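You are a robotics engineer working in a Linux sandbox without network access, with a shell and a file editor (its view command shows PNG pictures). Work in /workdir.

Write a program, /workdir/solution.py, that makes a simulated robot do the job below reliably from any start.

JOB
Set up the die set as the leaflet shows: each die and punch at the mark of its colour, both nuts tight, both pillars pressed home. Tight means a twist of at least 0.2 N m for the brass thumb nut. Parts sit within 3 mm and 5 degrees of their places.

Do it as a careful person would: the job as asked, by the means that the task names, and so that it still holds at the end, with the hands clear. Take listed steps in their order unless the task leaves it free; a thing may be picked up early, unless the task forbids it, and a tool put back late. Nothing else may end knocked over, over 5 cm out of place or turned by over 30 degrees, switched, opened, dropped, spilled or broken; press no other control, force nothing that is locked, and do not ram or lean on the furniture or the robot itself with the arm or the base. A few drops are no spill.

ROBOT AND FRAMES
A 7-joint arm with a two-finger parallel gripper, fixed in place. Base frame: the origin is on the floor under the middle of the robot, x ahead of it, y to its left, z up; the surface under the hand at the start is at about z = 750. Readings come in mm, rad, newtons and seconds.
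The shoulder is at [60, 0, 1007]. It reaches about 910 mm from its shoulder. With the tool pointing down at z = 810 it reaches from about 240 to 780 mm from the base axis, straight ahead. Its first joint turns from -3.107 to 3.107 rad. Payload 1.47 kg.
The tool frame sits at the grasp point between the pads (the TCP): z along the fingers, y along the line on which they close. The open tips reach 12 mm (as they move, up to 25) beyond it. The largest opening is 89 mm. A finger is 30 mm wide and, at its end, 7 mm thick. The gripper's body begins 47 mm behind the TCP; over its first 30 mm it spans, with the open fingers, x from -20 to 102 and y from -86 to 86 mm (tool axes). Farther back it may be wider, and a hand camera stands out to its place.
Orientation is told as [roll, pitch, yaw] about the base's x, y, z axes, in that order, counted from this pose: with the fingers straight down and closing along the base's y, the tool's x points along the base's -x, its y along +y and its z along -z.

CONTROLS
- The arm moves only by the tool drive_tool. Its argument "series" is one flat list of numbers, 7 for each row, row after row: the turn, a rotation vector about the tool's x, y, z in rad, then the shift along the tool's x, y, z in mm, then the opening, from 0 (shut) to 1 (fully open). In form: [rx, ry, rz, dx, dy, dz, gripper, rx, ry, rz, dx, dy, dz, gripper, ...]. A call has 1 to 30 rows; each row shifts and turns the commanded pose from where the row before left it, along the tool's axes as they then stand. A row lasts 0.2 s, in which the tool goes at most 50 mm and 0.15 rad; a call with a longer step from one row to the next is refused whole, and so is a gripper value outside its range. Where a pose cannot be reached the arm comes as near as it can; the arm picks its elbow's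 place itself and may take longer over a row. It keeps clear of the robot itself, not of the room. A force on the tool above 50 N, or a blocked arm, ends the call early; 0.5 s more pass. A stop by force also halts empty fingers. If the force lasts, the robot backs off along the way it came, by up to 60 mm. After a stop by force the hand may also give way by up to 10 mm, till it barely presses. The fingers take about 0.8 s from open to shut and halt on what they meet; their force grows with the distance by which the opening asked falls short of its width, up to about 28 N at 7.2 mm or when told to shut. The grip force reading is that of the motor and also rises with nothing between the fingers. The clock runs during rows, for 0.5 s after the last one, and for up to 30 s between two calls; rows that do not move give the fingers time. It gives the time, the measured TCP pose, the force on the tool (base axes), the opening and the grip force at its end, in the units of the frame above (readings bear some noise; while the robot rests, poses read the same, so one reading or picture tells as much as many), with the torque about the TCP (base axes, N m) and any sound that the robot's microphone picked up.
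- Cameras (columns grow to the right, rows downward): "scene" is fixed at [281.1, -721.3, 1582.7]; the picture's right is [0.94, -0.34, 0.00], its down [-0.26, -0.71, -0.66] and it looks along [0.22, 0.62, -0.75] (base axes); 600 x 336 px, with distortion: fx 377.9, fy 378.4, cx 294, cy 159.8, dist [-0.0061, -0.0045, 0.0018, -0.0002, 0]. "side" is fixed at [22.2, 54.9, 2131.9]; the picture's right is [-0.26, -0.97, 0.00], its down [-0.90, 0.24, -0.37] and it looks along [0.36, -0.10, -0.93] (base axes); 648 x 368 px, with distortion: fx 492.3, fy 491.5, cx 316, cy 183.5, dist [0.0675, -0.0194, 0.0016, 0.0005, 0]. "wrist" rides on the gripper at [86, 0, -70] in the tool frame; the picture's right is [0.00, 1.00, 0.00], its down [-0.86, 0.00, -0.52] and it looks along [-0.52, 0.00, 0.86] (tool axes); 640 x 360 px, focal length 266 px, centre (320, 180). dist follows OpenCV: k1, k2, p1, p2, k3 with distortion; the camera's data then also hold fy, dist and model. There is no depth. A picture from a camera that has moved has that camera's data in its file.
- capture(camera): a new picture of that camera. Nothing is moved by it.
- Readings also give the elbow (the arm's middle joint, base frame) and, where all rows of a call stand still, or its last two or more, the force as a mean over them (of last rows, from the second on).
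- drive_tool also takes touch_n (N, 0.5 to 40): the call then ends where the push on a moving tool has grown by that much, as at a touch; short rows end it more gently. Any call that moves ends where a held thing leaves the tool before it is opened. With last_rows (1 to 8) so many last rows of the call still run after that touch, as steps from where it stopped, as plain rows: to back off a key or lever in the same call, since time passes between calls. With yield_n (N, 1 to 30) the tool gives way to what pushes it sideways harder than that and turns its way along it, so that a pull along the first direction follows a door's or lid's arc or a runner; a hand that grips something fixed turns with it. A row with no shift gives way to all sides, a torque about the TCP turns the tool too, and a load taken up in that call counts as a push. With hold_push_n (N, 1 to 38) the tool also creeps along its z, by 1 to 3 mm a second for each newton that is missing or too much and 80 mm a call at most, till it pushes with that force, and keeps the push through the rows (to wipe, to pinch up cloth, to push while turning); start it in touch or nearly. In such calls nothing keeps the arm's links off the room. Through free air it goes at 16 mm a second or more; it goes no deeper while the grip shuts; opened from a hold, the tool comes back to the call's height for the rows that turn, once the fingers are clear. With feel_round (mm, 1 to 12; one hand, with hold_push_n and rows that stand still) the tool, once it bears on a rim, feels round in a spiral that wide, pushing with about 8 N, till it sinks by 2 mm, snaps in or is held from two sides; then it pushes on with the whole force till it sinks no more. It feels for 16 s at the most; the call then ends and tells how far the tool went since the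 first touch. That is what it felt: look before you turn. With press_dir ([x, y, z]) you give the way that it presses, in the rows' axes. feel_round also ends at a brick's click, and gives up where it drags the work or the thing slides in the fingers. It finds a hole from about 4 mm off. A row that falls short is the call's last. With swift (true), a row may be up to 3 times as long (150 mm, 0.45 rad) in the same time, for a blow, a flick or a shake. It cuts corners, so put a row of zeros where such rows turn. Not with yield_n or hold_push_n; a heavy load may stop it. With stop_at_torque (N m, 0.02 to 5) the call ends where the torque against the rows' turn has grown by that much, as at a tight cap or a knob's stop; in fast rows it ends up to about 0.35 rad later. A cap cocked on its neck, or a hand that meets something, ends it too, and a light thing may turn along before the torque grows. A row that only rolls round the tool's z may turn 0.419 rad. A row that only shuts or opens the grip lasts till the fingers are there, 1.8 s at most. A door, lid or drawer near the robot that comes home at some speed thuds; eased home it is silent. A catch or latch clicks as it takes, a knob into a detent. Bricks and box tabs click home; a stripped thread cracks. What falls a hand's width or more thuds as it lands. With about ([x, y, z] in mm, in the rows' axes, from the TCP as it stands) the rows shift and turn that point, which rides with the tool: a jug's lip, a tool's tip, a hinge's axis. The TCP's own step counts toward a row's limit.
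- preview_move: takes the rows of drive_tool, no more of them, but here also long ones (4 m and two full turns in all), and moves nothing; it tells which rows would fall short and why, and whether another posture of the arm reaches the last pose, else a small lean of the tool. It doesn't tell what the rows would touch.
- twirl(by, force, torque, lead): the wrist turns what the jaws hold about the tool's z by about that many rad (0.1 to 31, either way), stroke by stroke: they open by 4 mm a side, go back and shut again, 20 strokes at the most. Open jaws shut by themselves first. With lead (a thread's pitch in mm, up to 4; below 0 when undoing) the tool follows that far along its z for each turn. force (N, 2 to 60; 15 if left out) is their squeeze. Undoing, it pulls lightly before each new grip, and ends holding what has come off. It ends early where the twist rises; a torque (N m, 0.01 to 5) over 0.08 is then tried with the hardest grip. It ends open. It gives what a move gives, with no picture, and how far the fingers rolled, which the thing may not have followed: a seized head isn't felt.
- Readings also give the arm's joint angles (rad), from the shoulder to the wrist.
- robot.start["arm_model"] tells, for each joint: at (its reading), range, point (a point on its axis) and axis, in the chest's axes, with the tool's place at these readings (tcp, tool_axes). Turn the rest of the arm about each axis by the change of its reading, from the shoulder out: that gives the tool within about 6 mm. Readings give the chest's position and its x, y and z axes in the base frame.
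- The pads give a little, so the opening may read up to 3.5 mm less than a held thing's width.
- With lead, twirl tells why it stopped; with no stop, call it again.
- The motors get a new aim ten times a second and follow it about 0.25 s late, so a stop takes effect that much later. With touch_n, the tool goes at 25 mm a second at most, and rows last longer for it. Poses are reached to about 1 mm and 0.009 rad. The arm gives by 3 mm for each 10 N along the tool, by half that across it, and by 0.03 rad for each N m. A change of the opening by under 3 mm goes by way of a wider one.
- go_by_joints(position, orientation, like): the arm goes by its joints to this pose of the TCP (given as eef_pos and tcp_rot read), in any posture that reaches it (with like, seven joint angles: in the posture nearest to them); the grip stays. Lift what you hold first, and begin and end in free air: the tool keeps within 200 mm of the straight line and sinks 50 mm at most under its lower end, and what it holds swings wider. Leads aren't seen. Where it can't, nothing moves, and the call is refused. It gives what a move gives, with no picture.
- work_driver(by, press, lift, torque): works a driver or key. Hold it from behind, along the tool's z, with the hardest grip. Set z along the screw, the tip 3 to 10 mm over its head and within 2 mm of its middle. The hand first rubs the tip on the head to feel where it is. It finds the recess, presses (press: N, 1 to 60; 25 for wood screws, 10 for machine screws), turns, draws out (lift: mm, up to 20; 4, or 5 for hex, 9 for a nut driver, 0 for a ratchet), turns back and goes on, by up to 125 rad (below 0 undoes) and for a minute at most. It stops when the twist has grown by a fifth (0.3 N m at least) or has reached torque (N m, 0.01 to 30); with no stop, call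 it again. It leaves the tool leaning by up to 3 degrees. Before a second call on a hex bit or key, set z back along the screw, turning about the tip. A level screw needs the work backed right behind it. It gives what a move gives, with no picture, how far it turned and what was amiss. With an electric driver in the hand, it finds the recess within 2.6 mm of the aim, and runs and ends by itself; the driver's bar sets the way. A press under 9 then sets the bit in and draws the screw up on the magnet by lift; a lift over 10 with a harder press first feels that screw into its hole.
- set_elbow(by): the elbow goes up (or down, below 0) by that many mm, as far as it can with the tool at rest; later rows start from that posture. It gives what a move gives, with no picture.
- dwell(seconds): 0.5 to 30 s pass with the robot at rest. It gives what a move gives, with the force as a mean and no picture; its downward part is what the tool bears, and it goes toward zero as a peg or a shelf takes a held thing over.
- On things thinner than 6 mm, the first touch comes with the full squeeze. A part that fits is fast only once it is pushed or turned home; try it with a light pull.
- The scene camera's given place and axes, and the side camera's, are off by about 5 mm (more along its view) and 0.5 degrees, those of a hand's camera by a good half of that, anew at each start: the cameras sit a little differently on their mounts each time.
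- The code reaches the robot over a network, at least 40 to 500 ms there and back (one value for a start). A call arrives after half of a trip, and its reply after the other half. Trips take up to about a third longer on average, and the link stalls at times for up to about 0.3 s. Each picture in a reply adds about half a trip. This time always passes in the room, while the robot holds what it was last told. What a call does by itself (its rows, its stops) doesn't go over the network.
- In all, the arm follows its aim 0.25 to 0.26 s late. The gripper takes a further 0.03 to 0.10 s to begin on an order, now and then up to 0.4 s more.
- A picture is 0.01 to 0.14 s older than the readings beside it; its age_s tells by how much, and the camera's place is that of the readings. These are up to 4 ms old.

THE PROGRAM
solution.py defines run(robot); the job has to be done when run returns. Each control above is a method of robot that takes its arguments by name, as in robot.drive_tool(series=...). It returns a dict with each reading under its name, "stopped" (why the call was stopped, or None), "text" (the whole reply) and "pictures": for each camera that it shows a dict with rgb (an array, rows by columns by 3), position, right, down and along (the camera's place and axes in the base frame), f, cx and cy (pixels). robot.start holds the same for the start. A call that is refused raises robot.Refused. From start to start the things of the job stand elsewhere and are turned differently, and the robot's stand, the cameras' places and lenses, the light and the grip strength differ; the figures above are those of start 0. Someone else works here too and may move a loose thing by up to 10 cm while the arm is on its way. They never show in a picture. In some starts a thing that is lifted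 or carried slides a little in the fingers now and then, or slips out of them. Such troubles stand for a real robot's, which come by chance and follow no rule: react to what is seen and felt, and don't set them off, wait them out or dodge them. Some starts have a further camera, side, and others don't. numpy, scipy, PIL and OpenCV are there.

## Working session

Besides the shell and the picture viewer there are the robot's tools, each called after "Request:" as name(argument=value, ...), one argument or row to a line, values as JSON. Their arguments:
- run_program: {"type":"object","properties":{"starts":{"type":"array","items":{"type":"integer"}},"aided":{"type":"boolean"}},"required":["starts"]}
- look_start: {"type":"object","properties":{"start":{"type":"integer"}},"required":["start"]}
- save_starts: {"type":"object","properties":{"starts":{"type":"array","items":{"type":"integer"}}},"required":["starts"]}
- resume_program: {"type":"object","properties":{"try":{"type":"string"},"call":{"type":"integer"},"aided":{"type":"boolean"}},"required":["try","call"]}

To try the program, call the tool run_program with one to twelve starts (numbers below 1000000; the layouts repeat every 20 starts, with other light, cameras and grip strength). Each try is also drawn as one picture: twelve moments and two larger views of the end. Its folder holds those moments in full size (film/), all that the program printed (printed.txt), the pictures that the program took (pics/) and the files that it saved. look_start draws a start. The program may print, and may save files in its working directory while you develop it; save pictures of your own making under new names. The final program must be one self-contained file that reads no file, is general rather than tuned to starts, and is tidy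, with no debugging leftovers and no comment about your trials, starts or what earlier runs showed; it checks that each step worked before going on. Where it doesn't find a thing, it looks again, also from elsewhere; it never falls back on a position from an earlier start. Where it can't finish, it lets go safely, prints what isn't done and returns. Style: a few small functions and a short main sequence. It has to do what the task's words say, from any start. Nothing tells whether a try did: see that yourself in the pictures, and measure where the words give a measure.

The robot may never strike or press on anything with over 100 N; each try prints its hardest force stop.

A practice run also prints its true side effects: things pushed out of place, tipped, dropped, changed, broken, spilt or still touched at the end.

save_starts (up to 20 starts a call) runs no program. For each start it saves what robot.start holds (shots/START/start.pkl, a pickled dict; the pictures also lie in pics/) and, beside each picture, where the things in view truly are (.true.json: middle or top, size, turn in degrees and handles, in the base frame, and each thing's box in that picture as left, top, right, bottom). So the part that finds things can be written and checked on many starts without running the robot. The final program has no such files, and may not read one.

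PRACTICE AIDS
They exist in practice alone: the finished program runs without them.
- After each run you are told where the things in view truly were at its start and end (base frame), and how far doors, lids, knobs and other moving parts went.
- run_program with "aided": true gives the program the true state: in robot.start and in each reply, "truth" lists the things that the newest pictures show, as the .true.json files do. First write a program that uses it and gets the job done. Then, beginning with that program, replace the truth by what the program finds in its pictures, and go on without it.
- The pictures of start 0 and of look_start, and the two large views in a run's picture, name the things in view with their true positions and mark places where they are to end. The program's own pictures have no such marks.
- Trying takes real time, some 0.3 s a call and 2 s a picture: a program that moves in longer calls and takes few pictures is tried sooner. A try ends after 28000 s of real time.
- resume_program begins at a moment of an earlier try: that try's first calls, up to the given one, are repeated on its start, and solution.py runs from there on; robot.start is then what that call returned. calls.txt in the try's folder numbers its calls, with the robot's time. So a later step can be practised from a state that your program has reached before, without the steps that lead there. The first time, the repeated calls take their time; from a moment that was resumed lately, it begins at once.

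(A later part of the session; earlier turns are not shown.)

```bash
cd /workdir; cp -r dev tmp/dev_bak28; wc -l dev/p*.py
```

```text
  236 dev/p1_arm.py
  169 dev/p2_kit.py
  188 dev/p3_see.py
  216 dev/p4_find.py
  182 dev/p5_plan.py
  174 dev/p6_cell.py
  203 dev/p7_job.py
 1368 total
```

```bash
cd /workdir; cat dev/p1*.py dev/p2*.py
```

```text
"""Sets up the die set: dies, spacers, guide plate, nuts, pillars, sleeves, punches, striker.

Lengths are in mm. Poses are 4 x 4 matrices in the kit's frame, whose origin lies on the
table under the middle of the die base, with y along the row of pockets and z up.
"""
from contextlib import suppress
from dataclasses import dataclass
from functools import lru_cache
from itertools import product

import cv2
import numpy as np
from numpy.linalg import inv, norm
from scipy import ndimage
from scipy.optimize import linear_sum_assignment
from scipy.spatial.transform import Rotation

X, Y, Z = np.eye(3)


class Trouble(Exception):
    """A step did not work out; it may be tried again."""


# ---------------------------------------------------------------- geometry

def unit(v):
    return v / np.maximum(norm(v, axis=-1, keepdims=True), 1e-9)


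def dot(a, b):
    return (a * b).sum(-1)


def ramp(value, easy, limit):
    """A cost: 0 up to the easy value, 1 at the limit, infinite beyond it."""
    return np.where(value > limit, np.inf, np.maximum(value - easy, 0) / (limit - easy))


def shift(*v):
    T = np.eye(4)
    T[:3, 3] = v
    return T


def turn(rotvec):
    T = np.eye(4)
    T[:3, :3] = cv2.Rodrigues(np.asarray(rotvec, float))[0]
    return T


def rotvec(T):
    return Rotation.from_matrix(T[:3, :3]).as_rotvec()


def apply(T, points):
    return points @ np.swapaxes(T[..., :3, :3], -1, -2) + T[..., None, :3, 3]


def heading(angle):
    return np.array([np.cos(angle), np.sin(angle), 0.0])


def swing(a, b):
    """The shortest turn that takes direction a to direction b."""
    axis = np.cross(a, b)
    return turn((unit(axis) if norm(axis) > 1e-9 else X) * np.arctan2(norm(axis), a @ b))


def hand_down(yaw):
    return turn(Z * yaw) @ turn(Y * np.pi)


def drawn_back(tool, distance):
    """The tool's pose moved up, in the plane of its pads."""
    return shift(*distance * unit(Z - tool[2, 1] * tool[:3, 1])) @ tool


def glide(A, B, step, twist=0.12):
    """Poses from A to B. The yaw goes by way of 180 degrees, the middle of the wrist's range."""
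    def numbers(T):
        lean = swing(-Z, T[:3, 2])
        y = (lean.T @ T)[:3, 1]
        ahead = np.arctan2(T[1, 3], T[0, 3])
        return np.r_[T[:3, 3], rotvec(lean), (np.arctan2(-y[0], y[1]) - ahead) % (2 * np.pi) + ahead]
    a, b = numbers(A), numbers(B)
    count = int(max(norm((b - a)[:3]) / step, (norm((b - a)[3:6]) + abs(b - a)[6]) / twist)) + 1
    return [shift(*v[:3]) @ turn(v[3:6]) @ hand_down(v[6]) for v in np.linspace(a, b, count + 1)[1:]]


# ---------------------------------------------------------------- the arm

FULL_GAP = 88.8
SHOULDER = np.array([60, 0, 1007])


class Arm:
    """Moves the tool to poses given in the kit's frame, and keeps the newest readings."""

    def __init__(self, robot):
        self.robot = robot
        self.kit, self.mount = shift(620, 0, 750), np.eye(4)
        self.read(robot.start)
        self.aim, self.opening = self.measured, self.gap

    def read(self, reply):
        roll, pitch, yaw = reply["tcp_rot"]
        self.measured = shift(*reply["eef_pos"]) @ turn(Z * yaw) @ turn(Y * pitch) @ turn(X * roll) @ hand_down(0)
        self.gap, self.joints = reply["finger_gap"], list(reply["joint angles"])
        self.force = reply.get("mean force", reply["ft_force"])
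        self.reply = reply  # dev
        return reply

    def call(self, control, **arguments):
        try:
            return self.read(getattr(self.robot, control)(**{k: v for k, v in arguments.items() if v is not None}))
        except self.robot.Refused as refusal:
            raise Trouble(refusal) from None

    @property
    def pose(self):
        return inv(self.kit) @ self.measured

    @property
    def wanted(self):
        return inv(self.kit) @ self.aim

    def above(self, T):
        return self.pose[2, 3] - T[2, 3]

    def strain(self, T):
        """How awkward tool poses are for the arm with its elbow up; infinite if out of reach."""
        T = self.kit @ T
        z = T[..., :3, 2]
        behind = T[..., :3, 3] - 247 * z - SHOULDER
        forearm, bend = behind * (1, 1, 0), 1
        for _ in range(3):
            offset = unit(forearm - dot(forearm, z)[..., None] * z)
            wrist = behind - 76 * offset
            far, out = norm(wrist, axis=-1, keepdims=True), unit(wrist)
            down = unit(out * out[..., 2:] - Z)
            droop = np.arccos(np.clip((far ** 2 + 351 ** 2 - 298 ** 2) / (2 * far * 351), -1, 1)) + 0.22
            forearm = (np.cos(droop) + 0.3) * out + np.sin(droop) * down
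            bend = np.minimum(bend, dot(np.cos(droop) * down - np.sin(droop) * out, z))
        return (ramp(far[..., 0], 610, 642) + ramp(-far[..., 0], -300, -225) + ramp(-bend, -0.55, -0.15)
                + ramp(-dot(T[..., :3, 0], offset), 0.4, 0.87))

    def go_by_joints(self, aim, like):
        angles = Rotation.from_matrix((aim @ hand_down(0))[:3, :3]).as_euler("xyz")
        self.call("go_by_joints", position=aim[:3, 3].tolist(), orientation=angles.tolist(), like=like)
        self.aim = aim

    def home(self):
        """Goes up, and from there to the middle of every joint's range."""
        with suppress(Trouble):
            self.move(shift(0, 0, max(0, 260 - self.wanted[2, 3])) @ self.wanted)
        if self.pose[2, 3] < 170:
            raise Trouble("the arm can't rise")
        self.go_by_joints(shift(480, 0, 1050) @ hand_down(np.pi), [0, 0, 0, 1.6, 0, 1.6, 0])

    def true_up(self, tolerance=0):
        """Rows are relative, so their small errors add up; this commands the pose afresh."""
        if norm((self.aim - self.measured)[:3, 3]) >= tolerance:
            with suppress(Trouble):
                self.go_by_joints(self.aim, self.joints)

    def relax(self):
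        """Aims at where the tool is, so that it pushes on nothing."""
        self.aim = self.measured
        self.true_up()

    def raise_elbow(self):
        if abs(self.joints[2]) > 0.35:
            self.call("set_elbow", by=300)

    def flipped(self):
        """Whether shoulder or wrist has gone over backwards, from where its joints soon reach their limits."""
        return any(self.joints[bend] < 0 and abs(self.joints[roll]) > 1.3 for bend, roll in ((1, 2), (5, 4)))

    def unwind(self):
        """Rolls the hand back to the middle of the wrist's range."""
        self.drive([turn(-self.joints[6] / 10 * Z)] * 10)
        self.relax()

    def drive(self, steps, **options):
        rows = [[*rotvec(S), *S[:3, 3], min(1, self.opening / FULL_GAP)] for S in steps]
        return self.call("drive_tool", series=np.ravel(rows).tolist(), **options)

    def move(self, *goals, step=40, rest=1, touch=None):
        """Goes through the goals and comes to rest; False if the call was stopped on the way."""
        path = [self.aim]
        for goal in goals:
            path += glide(path[-1], self.kit @ goal, step)
        for first in range(0, len(path) - 1, 30 - rest):
            leg = path[first:first + 31 - rest]
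            steps = [inv(A) @ B for A, B in zip(leg, leg[1:])] + [np.eye(4)] * rest
            stopped = self.drive(steps, touch_n=touch)["stopped"]
            if stopped and "row's line" in stopped:
                line = [T for A, B in zip(leg, leg[1:]) for T in glide(A, B, 0.3)]
                self.aim = min(line, key=lambda T: norm((T - self.measured)[:3, 3]))
            elif stopped or norm((leg[-1] - self.measured)[:3, 3]) > 9 + norm(self.force):
                self.relax()
                raise Trouble(stopped or "the arm fell short")
            else:
                self.aim = leg[-1]
            if stopped:
                return False
        return True

    def rise(self, distance, step=8):
        """Goes up, in the plane of the pads."""
        return self.move(drawn_back(self.wanted, distance), step=step)

    def grip(self, opening):
        self.opening = opening
        self.drive([np.eye(4)] * 2)

    def holds(self, width):
        return self.opening == 0 and -max(4.5, width / 6) < self.gap - width < 2.5

    def caught(self):
        """Whether the held thing resists being moved to either side, as in a hole."""
        here, pushes = self.wanted, []
        for aside in (4, -4, 0):
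            self.move(here @ shift(0, aside, 0), step=1.5, rest=3)
            pushes.append(self.force @ self.measured[:3, 1])
        log("   caught", np.array(pushes))  # dev
        return pushes[1] - pushes[0] > 3

    def press(self, *forces, feel=None, stroke=0 * X):
        """Pushes down with each force in turn, feeling round or stroking if asked; gives what the robot tells."""
        axes = self.pose[:3, :3]
        steps, down = [shift(*stroke @ axes / 10)] * 10, (-Z @ axes).tolist()
        told = [self.drive(steps, hold_push_n=force, feel_round=feel, press_dir=down)["text"] for force in forces]
        self.relax()
        return " ".join(told)


# ---------------------------------------------------------------- shapes

HUES = {"red": 2, "orange": 21, "yellow": 43, "green": 127, "blue": 217}
COLOURS = ["red", "yellow", "green", "blue"]
BOARD, BASE_TOP = 12, 36
PILLAR_LENGTH = 110.5
THREAD = 7.5  # how far above its seat a nut takes to the thread
POCKETS, STUDS, PILLAR_HOLES = (54, 18, -18, -54), (88, -88), (122, -122)
RACK_HOLES = [(35, y) for y in (200, 255, 310, 365)]
PILLAR_SEATS = np.array([(35, -245, 12), (35, -315, 12), (0, 122, 20), (0, -122, 20)])  # in the stand, in the base

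# What is built onto the kit's board, as boxes: x from, x to, y from, y to, top.
FIXTURES = ([(-194, 94, -397, 397, BOARD), (-48, 48, -140, 140, BASE_TOP),
             (18, 52, 184, 381, 36), (18, 52, -332, -228, 28), (-130, 75, 443, 600, 8)]
            + [(-57, 57, y - 18, y + 18, 21) for y in (-131, 131)]
            + [(-61, -49, y - 6, y + 6, 21) for _, y in RACK_HOLES]
            + [(-4, 4, y - 4, y + 4, 81) for y in STUDS]
            + [(-160, -116, y - 5, y + 5, 20) for y in (-350, -214, -78, 78)])


class Shape:
    """A rigid thing: drums round its z axis, maybe a slab, and samples of its edges.

    A drum is (radius, from z, to z, look); the last one is the thing's head. A slab is (half x, half y, height).
    Circles (radius, y, z, look) and rectangles (x, y, z, half x, half y, look) are outlines on its faces.
    An edge's look says what lies inside it: the thing's "colour", "bare" of that colour, "dark",
    or metal of any shade ("steel", "brass").
    """

    def __init__(self, drums=(), circles=(), slab=None, rectangles=(), lying_tilt=0.0, reversible=False):
        self.drums, self.slab, self.lying_tilt, self.reversible = drums, slab, lying_tilt, reversible
        samples = []

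        def ring(radius, centre, face, mode, look, count=24):
            for out in map(heading, (np.arange(count) + 0.5) * 2 * np.pi / count):
                samples.append((centre + radius * out, out, face * Z, mode, look))

        def frame(half_x, half_y, centre, face, mode, look):
            for side, (out, reach, half) in product((1, -1), ((X, half_x, half_y), (Y, half_y, half_x))):
                for along in np.outer(np.linspace(2 - half, half - 2, int(half / 4) + 4), np.cross(Z, out)):
                    samples.append((centre + side * reach * out + along, side * out, face * Z, mode, look))
        for radius, low, high, look in drums:
            ring(radius - 0.25, (low + 0.25) * Z, -1, "rim", look)
            ring(radius - 0.25, (high - 0.25) * Z, 1, "rim", look)
            for z in np.arange(low + 2, high - 1, 3):
                ring(radius, z * Z, 0, "side", look, 36)
        for radius, y, z, look in circles:
            ring(radius, y * Y + z * Z, 1 if z else -1, "flat", look, 16)
        for x, y, z, half_x, half_y, look in rectangles:
            frame(half_x, half_y, (x, y, z), 1, "flat", look)
        for z, face in ((0, -1), (12, 1)) if slab else ():
            frame(*slab[:2], z * Z, face, "rim", "steel")
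        self.points, self.outs, self.faces, modes, self.looks = map(np.array, zip(*samples))
        self.rim, self.side = modes == "rim", modes == "side"
        self.tangents = np.where(self.side[:, None], Z, np.cross(Z, self.outs))
        self.radius, self.neck, self.height = drums[-1][:3] if drums else (0, 0, 12)
        self.head = (self.neck + self.height) / 2
        self.tipped = [turn(X * side * (np.pi / 2 - lying_tilt)) @ shift(0, 0, -self.height / 2) for side in (1, -1)]
        self.long, self.clearance = bool(slab) or self.height > 60, max(30, self.height - 35)
        self.width = 2 * (slab[0] if slab else self.radius)

    def lowest(self, T):
        return apply(T, self.points)[:, 2].min() - 0.25


SHAPES = {
    "die": Shape([(12, 0, 19.7, "steel"), (12.4, 19.7, 30, "colour")], [(8, 0, 30, "bare")]),
    "punch": Shape([(3.3, 0, 6.5, "steel"), (6, 6.5, 39, "steel"), (11.7, 39, 52.4, "colour")], lying_tilt=0.19),
    "sleeve": Shape([(10.8, 0, 24, "colour")], [(6.5, 0, z, "dark") for z in (0, 24)], reversible=True),
    "spacer": Shape([(10, 0, 18, "dark")], [(4.9, 0, z, "dark") for z in (0, 18)], reversible=True),
    "nut": Shape([(7, 0, 4.7, "brass"), (12.7, 4.7, 14, "colour")], [(3.9, 0, z, "dark") for z in (0, 14)]),
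    "pillar": Shape([(7, 0, 16, "steel"), (10, 16, 20, "steel"), (4.7, 109, PILLAR_LENGTH, "steel"),
                     (7, 20, 104, "steel")], [(4.4, 0, PILLAR_LENGTH, "steel")], lying_tilt=-0.035),
    "guide plate": Shape([], [(5.3, y, 12, "dark") for y in STUDS] + [(7, y, 12, "steel") for y in POCKETS],
                         (24, 106, 16), [(0, 0, 12, 24, 106, "steel")]),
    "striker plate": Shape([(12.5, 12, 42, "steel")], [(8.5, y, 12, "dark") for y in PILLAR_HOLES],
                           (22, 140, 12), [(0, 0, 12, 22, 140, "steel")]),
    "leaflet": Shape([], [], (210, 150, 12), [(0, 0, 12, 210, 150, "steel"), (130, -100, 12, 69, 11.3, "dark")]),
}


def apart(shape, A, B):
    """How far two poses of a part differ, at the worse end of its slab or head."""
    ends = np.outer((1, -1), shape.slab[1] * Y) if shape.slab else np.outer((shape.neck, shape.height), Z)
    a, b = apply(A, ends), apply(B, ends)
    return min(norm(a - c, axis=1).max() for c in [b] + [b[::-1]] * bool(shape.slab or shape.reversible))


@dataclass(eq=False)
class Part:
    kind: str
    colour: str
    goal: np.ndarray
    pose: np.ndarray = None
    done: bool = False
    stops: int = 0
    troubles: int = 0
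    failed_widths: tuple = ()

    @property
    def shape(self):
        return SHAPES[self.kind]

    @property
    def head(self):
        """The middle of the piece by which the part is found and gripped."""
        return self.pose[:3, 3] + self.shape.head * self.pose[:3, 2]

    def __str__(self):
        return f"{self.colour} {self.kind}" if self.kind in ("die", "punch") else self.kind


def leaflet(colours):
    """The leaflet's steps, each a list of parts with their places."""
    steps = [("die", colours, POCKETS, 18), ("spacer", ["dark"] * 2, STUDS, 36),
             ("guide plate", ["dark"], [0], 54), ("nut", ["yellow"] * 2, STUDS, 66),
             ("pillar", ["dark"] * 2, PILLAR_HOLES, 20), ("sleeve", ["orange"] * 4, POCKETS, 66),
             ("punch", colours, POCKETS, 51), ("striker plate", ["dark"], [0], 104)]
    return [[Part(kind, colour, shift(0, y, z)) for colour, y in zip(tints, ys)] for kind, tints, ys, z in steps]


def box(xs, ys, zs):
    return np.array(list(product(xs, ys, zs)), float)


def tip_reach(gap):
    return np.interp(gap, [31, 45, 67, 89], [25.1, 23.6, 19.7, 12.4])


CIRCLE = np.array([heading(a) for a in np.arange(20) * np.pi / 10])


class Relief:
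    """How high things stand, on a grid of 1 mm."""
    ORIGIN = np.array([520, 700])

    def __init__(self, parts=()):
        self.top = np.zeros((900, 1400), np.float32)
        for x0, x1, y0, y1, top in FIXTURES:
            self.add(box((x0, x1), (y0, y1), [top]))
        for part in parts:
            shape = part.shape
            for radius, low, high, _ in shape.drums:
                self.add(apply(part.pose, np.vstack([radius * CIRCLE + z * Z for z in (low, high)])))
            if shape.slab:
                half_x, half_y, thick = shape.slab
                cuts = np.linspace(-half_y, half_y, 2 + int(20 * abs(part.pose[2, 1])))
                for ys in zip(cuts, cuts[1:]):
                    self.add(apply(part.pose, box((-half_x, half_x), ys, (0, thick))))

    def add(self, points):
        outline = cv2.convexHull(np.round(points[:, 1::-1] + self.ORIGIN[::-1]).astype(np.int32))
        layer = cv2.fillConvexPoly(np.zeros_like(self.top), outline, float(points[:, 2].max()))
        np.maximum(self.top, layer, out=self.top)

    def cells(self, points):
        index = np.clip(np.round(points[..., :2] + self.ORIGIN), 0, np.array(self.top.shape) - 1).astype(int)
        return index[..., 0], index[..., 1]

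    def under(self, points):
        return self.top[self.cells(points)]

    def free(self, points):
        return points[..., 2] > cv2.dilate(self.top, np.ones((7, 7)))[self.cells(points)]


GROUND = Relief()
```

```bash
cd /workdir; cat dev/p3*.py dev/p4*.py
```

```text
# ---------------------------------------------------------------- seeing

CAMERA = shift(86.2, 0, -69.6) @ turn(-0.5434 * Y) @ turn(np.pi / 2 * Z)
STROKES = [np.uint8((abs(cells @ across) < 0.55) & (norm(cells, axis=2) < 25))
           for cells in [box(range(-25, 26), range(-25, 26), [0]).reshape(51, 51, 3)] for across in CIRCLE[:10]]


class View:
    """A picture of the hand camera, with one layer for each look."""

    def __init__(self, arm, picture):
        self.arm, self.layers = arm, self.split(np.asarray(picture["rgb"], np.float32))
        self.rgb = picture["rgb"]  # dev
        self.focal, self.centre = picture["f"], np.array([picture["cx"], picture["cy"]]) - 0.5
        self.given = np.eye(4)
        axes = np.transpose([picture[name] for name in ("right", "down", "along")])
        self.given[:3, :3] = Rotation.from_matrix(axes).as_matrix()
        self.given[:3, 3] = arm.measured[:3, 3] - self.given[:3, :3] @ inv(CAMERA)[:3, 3]
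        self.clear = self.beside_fingers(arm.gap)

    def beside_fingers(self, gap):
        clear = np.zeros_like(self.layers["dark"])
        clear[2:-2, 2:-2] = 1
        for side, (near, far, thick) in product((1, -1), ((-0.7, 19, 9), (18, 41, 14), (39, 55, 21), (52, 66, 45))):
            ys, zs = side * (gap / 2 + np.array([-0.7, thick])), tip_reach(gap) - np.array([near, far])
            pixels = self.pixels(apply(inv(CAMERA @ self.arm.mount), box((-15.7, 15.7), ys, zs)))
            cv2.fillConvexPoly(clear, cv2.convexHull(pixels.round().astype(np.int32)), 0)
        return clear

    @staticmethod
    def split(rgb):
        grey = rgb.mean(2)
        plain = (np.ptp(rgb, axis=2) < 0.3 * grey) & (grey > 40) & (grey < 135)
        if plain.sum() > 5000:
            rgb = rgb / np.median(rgb[plain] / grey[plain, None], 0)
        hue = cv2.cvtColor(cv2.GaussianBlur(rgb, (0, 0), 0.6), cv2.COLOR_RGB2HSV)[..., 0]
        chroma = np.maximum(np.ptp(rgb, axis=2) - 0.17 * rgb.min(2) - 4, 0)
        layers = {"dark": 100 * np.log(280 / (cv2.GaussianBlur(grey, (0, 0), 0.5) + 25)), "light": rgb.max(2)}
        for name, middle in HUES.items():
            width, gain = (12, 1) if middle < 90 else (35, 1.6)
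            layers[name] = gain * chroma * np.clip((width - abs((hue - middle + 180) % 360 - 180)) / 3, 0, 1)
        layers = {name: cv2.convertScaleAbs(layer) for name, layer in layers.items()}
        smooth = cv2.medianBlur(layers["dark"], 3)
        for name, layer, part in (("blot", smooth, np.s_[:]), ("glint", 255 - smooth, np.s_[13:-13, 13:-13])):
            layers[name] = layer - np.max([cv2.morphologyEx(layer, cv2.MORPH_OPEN, line[part]) for line in STROKES], 0)
        return layers

    @property
    def pose(self):
        return inv(self.arm.kit) @ self.given @ self.arm.mount

    def pixels(self, local):
        return local[..., :2] / np.maximum(local[..., 2:], 1) * self.focal + self.centre

    def project(self, points):
        local = apply(inv(self.pose), points.reshape(-1, 3))
        return self.pixels(local).astype(np.float32).reshape(*points.shape[:-1], 2)

    def sees(self, point, colour):
        """Whether a thing there is in the picture and, if it may be brass, not white with glare."""
        ring = self.project(point + 10 * CIRCLE)
        glare = colour == "yellow" and np.mean(sample(self.layers["dark"], ring) < 12) > 0.25
        return sample(self.clear, ring).mean() > 0.7 and not glare

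    def mask(self, colour, pixels):
        """How surely these pixels show the colour, from 0 to 1."""
        full = {"dark": 35, "glint": 20}.get(colour) or 0.3 * sample(self.layers["light"], pixels) + 8
        return np.minimum(sample(self.layers["blot" if colour == "dark" else colour], pixels) / full, 1)


def sample(layer, pixels):
    values = cv2.remap(layer, pixels.reshape(len(pixels), -1, 2), None, cv2.INTER_LINEAR)
    return values.reshape(pixels.shape[:-1]).astype(np.float32)


def outline(shape, T, view):
    """The edge samples that the view can see: their places, the ways across them, their looks."""
    eye = apply(inv(T), view.pose[:3, 3])[0]
    sight = unit(eye - shape.points)
    wall, face = (shape.outs * sight).sum(1), (shape.faces * sight).sum(1)
    shown = np.flatnonzero(np.where(shape.side, abs(wall) < 0.087 * norm(sight[:, :2], axis=1),
                                    np.where(shape.rim, (wall > 0) != (face > 0), face > 0.35)))
    points, sight = shape.points[shown], sight[shown]
    across = unit(np.cross(sight, shape.tangents[shown]))
    across *= np.sign((across * (shape.outs + shape.faces * shape.rim[:, None])[shown]).sum(1))[:, None]
    rays = points[:, None] + sight[:, None] * np.array([2, 4, 7, 11, 16, 22, 29, 38])[:, None]
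    world, off_axis, heights = apply(T, rays), norm(rays[..., :2], axis=2), rays[..., 2]
    hidden = world[..., 2] < GROUND.under(world) - 3
    for radius, low, high, _ in shape.drums:
        hidden |= (off_axis < radius - 0.6) & (heights > low + 0.6) & (heights < high - 0.6)
    points, across = apply(T, points), across @ T[:3, :3].T
    ends = view.project(points[:, None] + across[:, None] * np.array([-1.5, 1.5])[:, None])
    keep = ~hidden.any(1) & (sample(view.clear, ends).min(1) > 0)
    return points[keep], across[keep], shape.looks[shown][keep]


def find_edges(shape, colour, T, view, span):
    """For each visible sample: how far across it the picture's edge lies, how plain that is (0 to 1), its weight."""
    points, across, looks = outline(shape, T, view)
    offsets, plain = np.zeros((2, len(points)))
    steps = np.linspace(-span, span, 31)
    pixel = norm(points - view.pose[:3, 3], axis=1)[:, None] / view.focal
    for look in set(looks):
        which = np.flatnonzero(looks == look)
        outward = (-1.2 if look == "bare" else 1.2) * pixel[which]
        inner, outer = (view.project(points[which, None] + across[which, None] * way[..., None])
                        for way in (steps - outward, steps + outward))
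        name = {"colour": colour, "bare": colour, "steel": "dark", "brass": "dark"}.get(look, look)
        inside = sample(view.layers[name], inner)
        drop = (inside - sample(view.layers[name], outer)) * sample(view.clear, inner) * sample(view.clear, outer)
        drop = abs(drop) if look in ("steel", "brass") else np.maximum(drop, 0)
        best = np.argmax(drop * np.exp(-(steps / span) ** 2), 1)
        rows = np.arange(len(which))
        peak = drop[rows, best]
        near = np.maximum(drop - 0.7 * peak[:, None], 1e-9) * (abs(steps - steps[best, None]) < 2 * pixel[which])
        offsets[which] = near @ steps / near.sum(1)
        plain[which] = np.minimum(peak / (16 if name == "dark" else 0.3 * inside[rows, best] + 8), 1)
    return points, across, offsets, plain, np.where(np.isin(looks, ("steel", "brass")) & (colour != "dark"), 0.3, 1)


# The ways in which a fit may move, one to a row: so far along, and about, x, y and z.
FREE = np.diag([20.0, 20, 20, 1, 1, 1])
UNTILTED, LEVEL = FREE[[0, 1, 2, 5]], FREE[[0, 1, 5]]


def solve(rows, offsets, weights, play, span):
    """The small motion, within the given play, that explains the offsets."""
    rows, amounts = rows @ play.T, np.zeros(len(play))
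    for scale in (1, 0.5, 0.25):
        weighted = rows.T * weights / (1 + ((offsets - rows @ amounts) / (scale * span)) ** 2) ** 2
        amounts = np.linalg.solve(weighted @ rows + span ** 2 * np.eye(len(play)), weighted @ offsets)
    return amounts @ play


def fit(shape, colour, T, views, play=FREE, spans=(7, 5, 4, 3, 2, 2)):
    """Moves pose T till the shape's edges lie on the pictures'; gives it with the share that do."""
    for span in spans:
        found = [find_edges(shape, colour, T, view, span) for view in views]
        if sum(len(edges[0]) for edges in found) < 12:
            return T, 0.0
        points, across, offsets, plain, weights = map(np.concatenate, zip(*found))
        middle = points.mean(0)
        rows = np.hstack([across, np.cross(points - middle, across)])
        motion = solve(rows, offsets, plain * weights, play, span)
        T = shift(*middle + motion[:3]) @ turn(motion[3:]) @ shift(*-middle) @ T
    return T, np.average(plain * np.exp(-(offsets - rows @ motion) ** 2), weights=weights)


def find_marks(view):
    """The kit's pose in the present frame, and the marks' colours in the order of POCKETS."""
    grid = np.stack(np.meshgrid(np.arange(-300, 300), np.arange(-450, 450), [0], indexing="ij"), -1)[:, :, 0]
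    grid = grid + view.pose[:3, 3] * (1, 1, 0) + BASE_TOP * Z
    spots = []
    for colour in COLOURS:
        flat = view.mask(colour, view.project(grid)) > 0.5
        _, _, stats, middles = cv2.connectedComponentsWithStats(flat.astype(np.uint8))
        spots.append([grid[0, 0, :2] + m[::-1] for s, m in zip(stats, middles) if 180 < s[4] < 560])
    for row in map(np.array, product(*spots)):
        order = np.argsort(-row[:, 1])
        along = unit(row[order[0]] - row[order[3]])
        if abs(row[order] - row.mean(0) - np.outer(POCKETS, along)).max() < 3:
            kit = shift(*row.mean(0), 0) @ turn(Z * np.arctan2(-along[0], along[1])) @ shift(38, 0, 0)
            return kit, [COLOURS[i] for i in order]
    return None, None


def base_shape(colours):
    holes = [(13.5, y, BASE_TOP, "dark") for y in POCKETS] + [(8, y, BASE_TOP, "dark") for y in PILLAR_HOLES]
    marks = [(-38, y, BASE_TOP, 7, 12, colour) for y, colour in zip(POCKETS, colours)]
    return Shape(circles=holes, rectangles=[(0, 0, BASE_TOP, 48, 140, "steel"), *marks])


def calibrate(arm, base, views):
    """Fits the kit's frame and the camera's mount together; gives the share of edges that fit."""
    play = np.diag([20, 20, 20, 0, 0, 1, 8, 8, 8, 0.03, 0.03, 0.03])
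    for span in (7, 5, 3, 2, 1.5, 1.5):
        found = [find_edges(base, None, np.eye(4), view, span) for view in views]
        rows = []
        for view, (points, across, *_) in zip(views, found):
            R, eye = view.pose[:3, :3], view.pose[:3, 3]
            rows.append(np.hstack([across, np.cross(points, across), -across @ R, -np.cross(points - eye, across) @ R]))
        rows, (_, _, offsets, plain, _) = np.vstack(rows), map(np.concatenate, zip(*found))
        motion = solve(rows, offsets, plain, play, span)
        arm.kit = arm.kit @ shift(*motion[:3]) @ turn(motion[3:6])
        arm.mount = arm.mount @ shift(*motion[6:9]) @ turn(motion[9:])
    return float(np.mean(plain * np.exp(-(offsets - rows @ motion) ** 2)))


# ---------------------------------------------------------------- finding the parts

PLAIN, FAIR, DOUBTFUL, POOR = 0.7, 0.54, 0.45, 0.38  # shares of a shape's edges that a fit must explain


def table_grid(step, heights):
    return np.stack(np.meshgrid(np.arange(-430, 200, step), np.arange(-480, 600, step), heights, indexing="ij"), -1)


def blend(views, grid, reading, doubt=0.1):
    """The mean over the views of a reading at the grid's points, with the nearer views counting more."""
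    total, weight = 0, doubt
    for view in views:
        pixels = view.project(grid)
        trust = sample(view.clear, pixels) * np.minimum(330 / norm(grid - view.pose[:3, 3], axis=-1), 1) ** 6
        total, weight = total + trust * reading(view, pixels), weight + trust
    return total / weight


def peaks(values, grid):
    """The grid's points where the values are highest, no two above or next to one another."""
    spots = []
    while len(spots) < 14 and values.max() > 0.03:
        spots.append(grid[np.unravel_index(values.argmax(), values.shape)])
        values[norm(grid[:, :, 0, :2] - spots[-1][:2], axis=2) < 22] = 0
    return spots


def find_lumps(views, colour, relief):
    """The places at which the views agree on a lump of this colour above the relief, plainest first."""
    grid = table_grid(4, np.arange(2, 100, 4))
    mask = blend(views, grid, lambda view, pixels: view.mask(colour, pixels))
    return peaks(ndimage.gaussian_filter(mask ** 3 * relief.free(grid), (1.8, 1.8, 1.2), mode="constant"), grid)


def find_posts(views, relief):
    """The places on the relief over which the views agree on the bright top of a standing pillar."""
    feet = table_grid(2, [-3.0, 0.0])
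    feet[..., 2] += relief.under(feet)
    mask = blend(views, feet + PILLAR_LENGTH * Z, lambda view, pixels: view.mask("glint", pixels), doubt=2)
    return peaks(ndimage.gaussian_filter(mask, (1, 1, 0)), feet)


def find_bars(views, half_x, half_y, relief):
    """Poses of level rectangles of this size, above the relief, whose sides show as edges that run no farther."""
    heights, found = (10, 21, 32, 45), []
    grid = table_grid(2, heights)

    def slopes(view, pixels):
        flat = sample(view.layers["dark"], pixels)
        slope = sum(way * np.gradient(flat, axis=axis) for axis, way in enumerate((1, 1j)))
        return slope ** 2 / (abs(slope) ** 2 + 36)
    edges = blend(views, grid, slopes) * relief.free(grid)
    side = np.pad(np.full((1, half_y), 1 / half_y), ((0, 0), (15, 15)), constant_values=-0.02)
    ticks = np.arange(-640, 640, 2)
    square = box(ticks, ticks, [0]).reshape(len(ticks), -1, 3)
    for angle in np.radians(np.arange(0, 180, 2)):
        turned = apply(turn(Z * angle), square)
        cells = np.float32((turned - grid[0, 0, 0])[..., 1::-1] / 2)
        for level, height in enumerate(heights):
            aligned = sample(np.float32((edges[..., level] * np.exp(-2j * angle)).real), cells)
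            sides = cv2.dilate(cv2.filter2D(aligned, -1, side), np.ones((3, 1)))
            ends = cv2.dilate(cv2.blur(-aligned, (1, half_x)), np.ones((1, 7)))
            score = (np.minimum(np.roll(sides, half_x // 2, 0), np.roll(sides, -half_x // 2, 0))
                     + 0.2 * (np.roll(ends, half_y // 2, 1) + np.roll(ends, -half_y // 2, 1)))
            for _ in range(3):
                i, j = np.unravel_index(score.argmax(), score.shape)
                found.append((score[i, j], shift(*turned[i, j, :2], height) @ turn(Z * angle)))
                cv2.circle(score, (int(j), int(i)), 20, 0, -1)
    bars = []
    for _, T in sorted(found, key=lambda f: -f[0])[:300]:
        if all(norm((T - B)[:3, 3]) > 9 or abs(T[:3, 0] @ B[:3, 1]) > 0.1 for B in bars):
            bars.append(T)
    return bars[:25]


def overlap(shape, colour, T, views):
    """How well the part's coloured silhouette and the pictures' patches of that colour cover each other."""
    both = either = 1e-9
    for view in views:
        eye, middle = apply(inv(T), view.pose[:3, 3])[0], view.project(apply(T, shape.head * Z))[0]
        scale = view.focal / norm(eye - shape.head * Z) / 2
        patches = [(radius, (low, high), look != "steel") for radius, low, high, look in shape.drums]
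        patches = patches if eye[2] > shape.neck else patches[::-1]
        if eye[2] > shape.height and "bare" in shape.looks:
            patches.append((8, [shape.height], False))
        drawn = np.zeros((96, 96), np.uint8)
        for radius, ends, coloured in patches:
            rims = view.project(apply(T, np.vstack([radius * CIRCLE + z * Z for z in ends])))
            cv2.fillConvexPoly(drawn, cv2.convexHull(np.int32((rims - middle) / scale + 48.5)), int(coloured))
        pixels = np.float32((np.indices((96, 96)).T - 48) * scale + middle)
        near, mask = cv2.dilate(drawn, np.ones((17, 17))) * sample(view.clear, pixels), view.mask(colour, pixels) > 0.6
        both, either = both + (near * (drawn & mask)).sum(), either + (near * (drawn | mask)).sum()
    return both / (either + 1)


def sheen(T, view):
    """How well a pillar shines: standing, by its top; lying, by a streak of its length that the collar breaks."""
    if T[2, 2] > 0.9:
        return view.mask("glint", view.project(apply(T, 3 * CIRCLE + PILLAR_LENGTH * Z))).mean()
    along, across = np.arange(-26, PILLAR_LENGTH + 26, 2), unit(np.cross(T[:3, 2], view.pose[:3, 3] - T[:3, 3]))
    strip = apply(T, np.outer(along, Z))[:, None] + np.outer(range(-7, 8), across)
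    dark = sample(view.layers["dark"], view.project(strip))
    flanks = np.minimum(np.maximum.accumulate(dark, 1), np.maximum.accumulate(dark[:, ::-1], 1)[:, ::-1])
    streak = np.clip((flanks - dark).sum(1) / 60 - 0.2, 0, 1)
    collar, shaft = (abs(np.diff(dark[abs(along - z) < 8, 3:-3], axis=0)).mean() + 1 for z in (18, PILLAR_LENGTH - 18))
    return min(streak[14:-14].mean() - max(streak[:10].mean(), streak[-10:].mean()) / 2, 1.2 * (1 - shaft / collar))


def resting_poses(shape, spot):
    """The ways in which a round part rests on a level surface, with its head's middle at the spot."""
    yaws = np.radians(range(0, 180 if shape.reversible else 360, 30))
    lying = [turn(Z * yaw) @ turn(Y * (np.pi / 2 - shape.lying_tilt)) for yaw in yaws]
    standing = [np.eye(4)] + [turn(Y * np.pi)] * (not shape.reversible)
    return [shift(*spot) @ T @ shift(0, 0, -shape.head) for T in standing + lying]


def long_poses(shape, views, relief):
    """The poses in which the views suggest a plate or a pillar."""
    if shape.slab:
        return [T @ shift(0, 0, -12) for T in find_bars(views, *shape.slab[:2], relief)]
    feet = [*PILLAR_SEATS + 4 * Z, *find_posts(views, relief)]
    standing = [shift(*foot) for foot in feet if relief.free(foot + 80 * Z)]
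    return standing + [T @ tipped for T in find_bars(views, 4, 55, relief) for tipped in shape.tipped]


def seats_under(T):
    """The hole, if any, in which a pillar of this pose stands."""
    return [seat for seat in PILLAR_SEATS if T[2, 2] > 0.96 and norm((apply(T, 16 * Z)[0] - seat)[:2]) < 6]


def on_foot(T, relief):
    """The fitted pose of an upright pillar, set down in the hole that it is in or on what lies under it."""
    top = apply(T, PILLAR_LENGTH * Z)[0]
    for seat in seats_under(T):
        return shift(*seat) @ swing(Z, unit(top - seat))
    return shift(*top[:2], relief.under(top + 5 * CIRCLE).max())


def unlikely(shape, T):
    """A penalty for a pose that floats in the air or is sunk into the kit."""
    points = apply(T, shape.points)
    above = points[:, 2] - GROUND.under(points)
    sunk = np.mean(above[shape.points[:, 2] > shape.neck] < -3)
    return 0.1 * (above.min() > 5) + 0.1 * (points[:, 2].min() < -4) + 0.5 * sunk


def nearest(views, point, colour):
    return sorted((v for v in views if v.sees(point, colour)), key=lambda v: norm(v.pose[:3, 3] - point))[:4]


def best_fit(shape, colour, guesses, views):
    """The best fit from these level poses, as (score, pose). Resting flat on board or table is favoured."""
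    def rated(bonus, T, score):
        if not shape.long:
            score += (0.25 if colour == "dark" else 0.5) * (overlap(shape, colour, T, views) ** 2 - score)
        elif not shape.slab:
            shine = sum(sheen(T, view) for view in views) / max(3, len(views))
            score += 0.4 * (shine - score) + 0.08 * len(seats_under(T))
        return score + bonus - unlikely(shape, T), T
    head, found = apply(guesses[0], shape.head * Z)[0], [(0, guesses[0])]
    views = nearest(views, head, colour)
    rough = [rated(0, *fit(shape, colour, T, views, UNTILTED, (7, 5, 3))) for T in guesses if len(views) > 1]
    for _, T in sorted(rough, key=lambda f: -f[0])[:3]:
        found.append(rated(0, *fit(shape, colour, T, views, FREE, (12, 9) * bool(shape.slab) + (7, 5, 4, 3, 2, 2))))
        found.append(rated(0.02, *fit(shape, colour, T, views, UNTILTED, (3, 2, 2))))
        T = found[-1][1]
        for rise in (-shape.lowest(T), BOARD - shape.lowest(T)):
            if abs(rise) < 4:
                found.append(rated(0.05, *fit(shape, colour, shift(0, 0, rise) @ T, views, LEVEL, (3, 2, 2))))
    return max(found, key=lambda f: f[0])


def fit_round(shape, colour, spot, views):
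    """The best fit of a round part near the spot; which way it points is told only from right at its place."""
    found = []
    while len(found) < 3:
        found.append(best_fit(shape, colour, resting_poses(shape, spot), views))
        last, spot = spot, apply(found[-1][1], shape.head * Z)[0]
        if norm(spot - last) < 2:
            break
    return max(found, key=lambda f: f[0])


def fit_long(shape, guesses, views, relief):
    """The best fit of a plate or pillar: where it is guessed, else wherever the views suggest it."""
    def add(groups):
        fits = (best_fit(shape, "dark", poses, views) for poses in groups)
        found.extend((score, T) for score, T in fits if shape.slab or relief.free(apply(T, shape.head * Z)[0]))
        found.sort(key=lambda f: -f[0])
    found = [(0, np.eye(4))]
    add([T] for T in guesses)
    if shape.slab or found[0][0] < PLAIN:
        add([T] for T in long_poses(shape, views, relief))
    if not shape.slab and found[0][0] < PLAIN:
        nudges = [shift(0, 0, pivot + along) @ turn((a, b, 0)) @ shift(0, 0, -pivot)
                  for pivot, along in product((20, 80), (0, 14, -14))
                  for a, b in ((0.15, 0), (-0.15, 0), (0, 0.15), (0, -0.15), (0.35, 0), (-0.35, 0))]
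        add([T @ nudges for _, T in found if T[2, 2] < 0.7 or seats_under(T)][:6])
    score, T = found[0]
    log("  bar", round(score, 2))  # dev
    return score, T if shape.slab or T[2, 2] < 0.96 else on_foot(T, relief)


def still_there(part, views):
    return fit(part.shape, part.colour, part.pose, nearest(views, part.head, part.colour), LEVEL)[1] > 0.3


def find_leaflet(views):
    """The pose of the leaflet, which leans back behind the board."""
    leaning = turn(-np.pi / 2 * Z) @ turn(1.08 * X) @ shift(0, 150, -12)
    fits = [fit(SHAPES["leaflet"], "paper", shift(*foot) @ leaning, views, LEVEL, (16, 12, 8, 5, 3))
            for foot in box((106, 118, 130, 142), range(-90, 170, 20), [0])]
    return max(fits, key=lambda f: f[1])[0]
```

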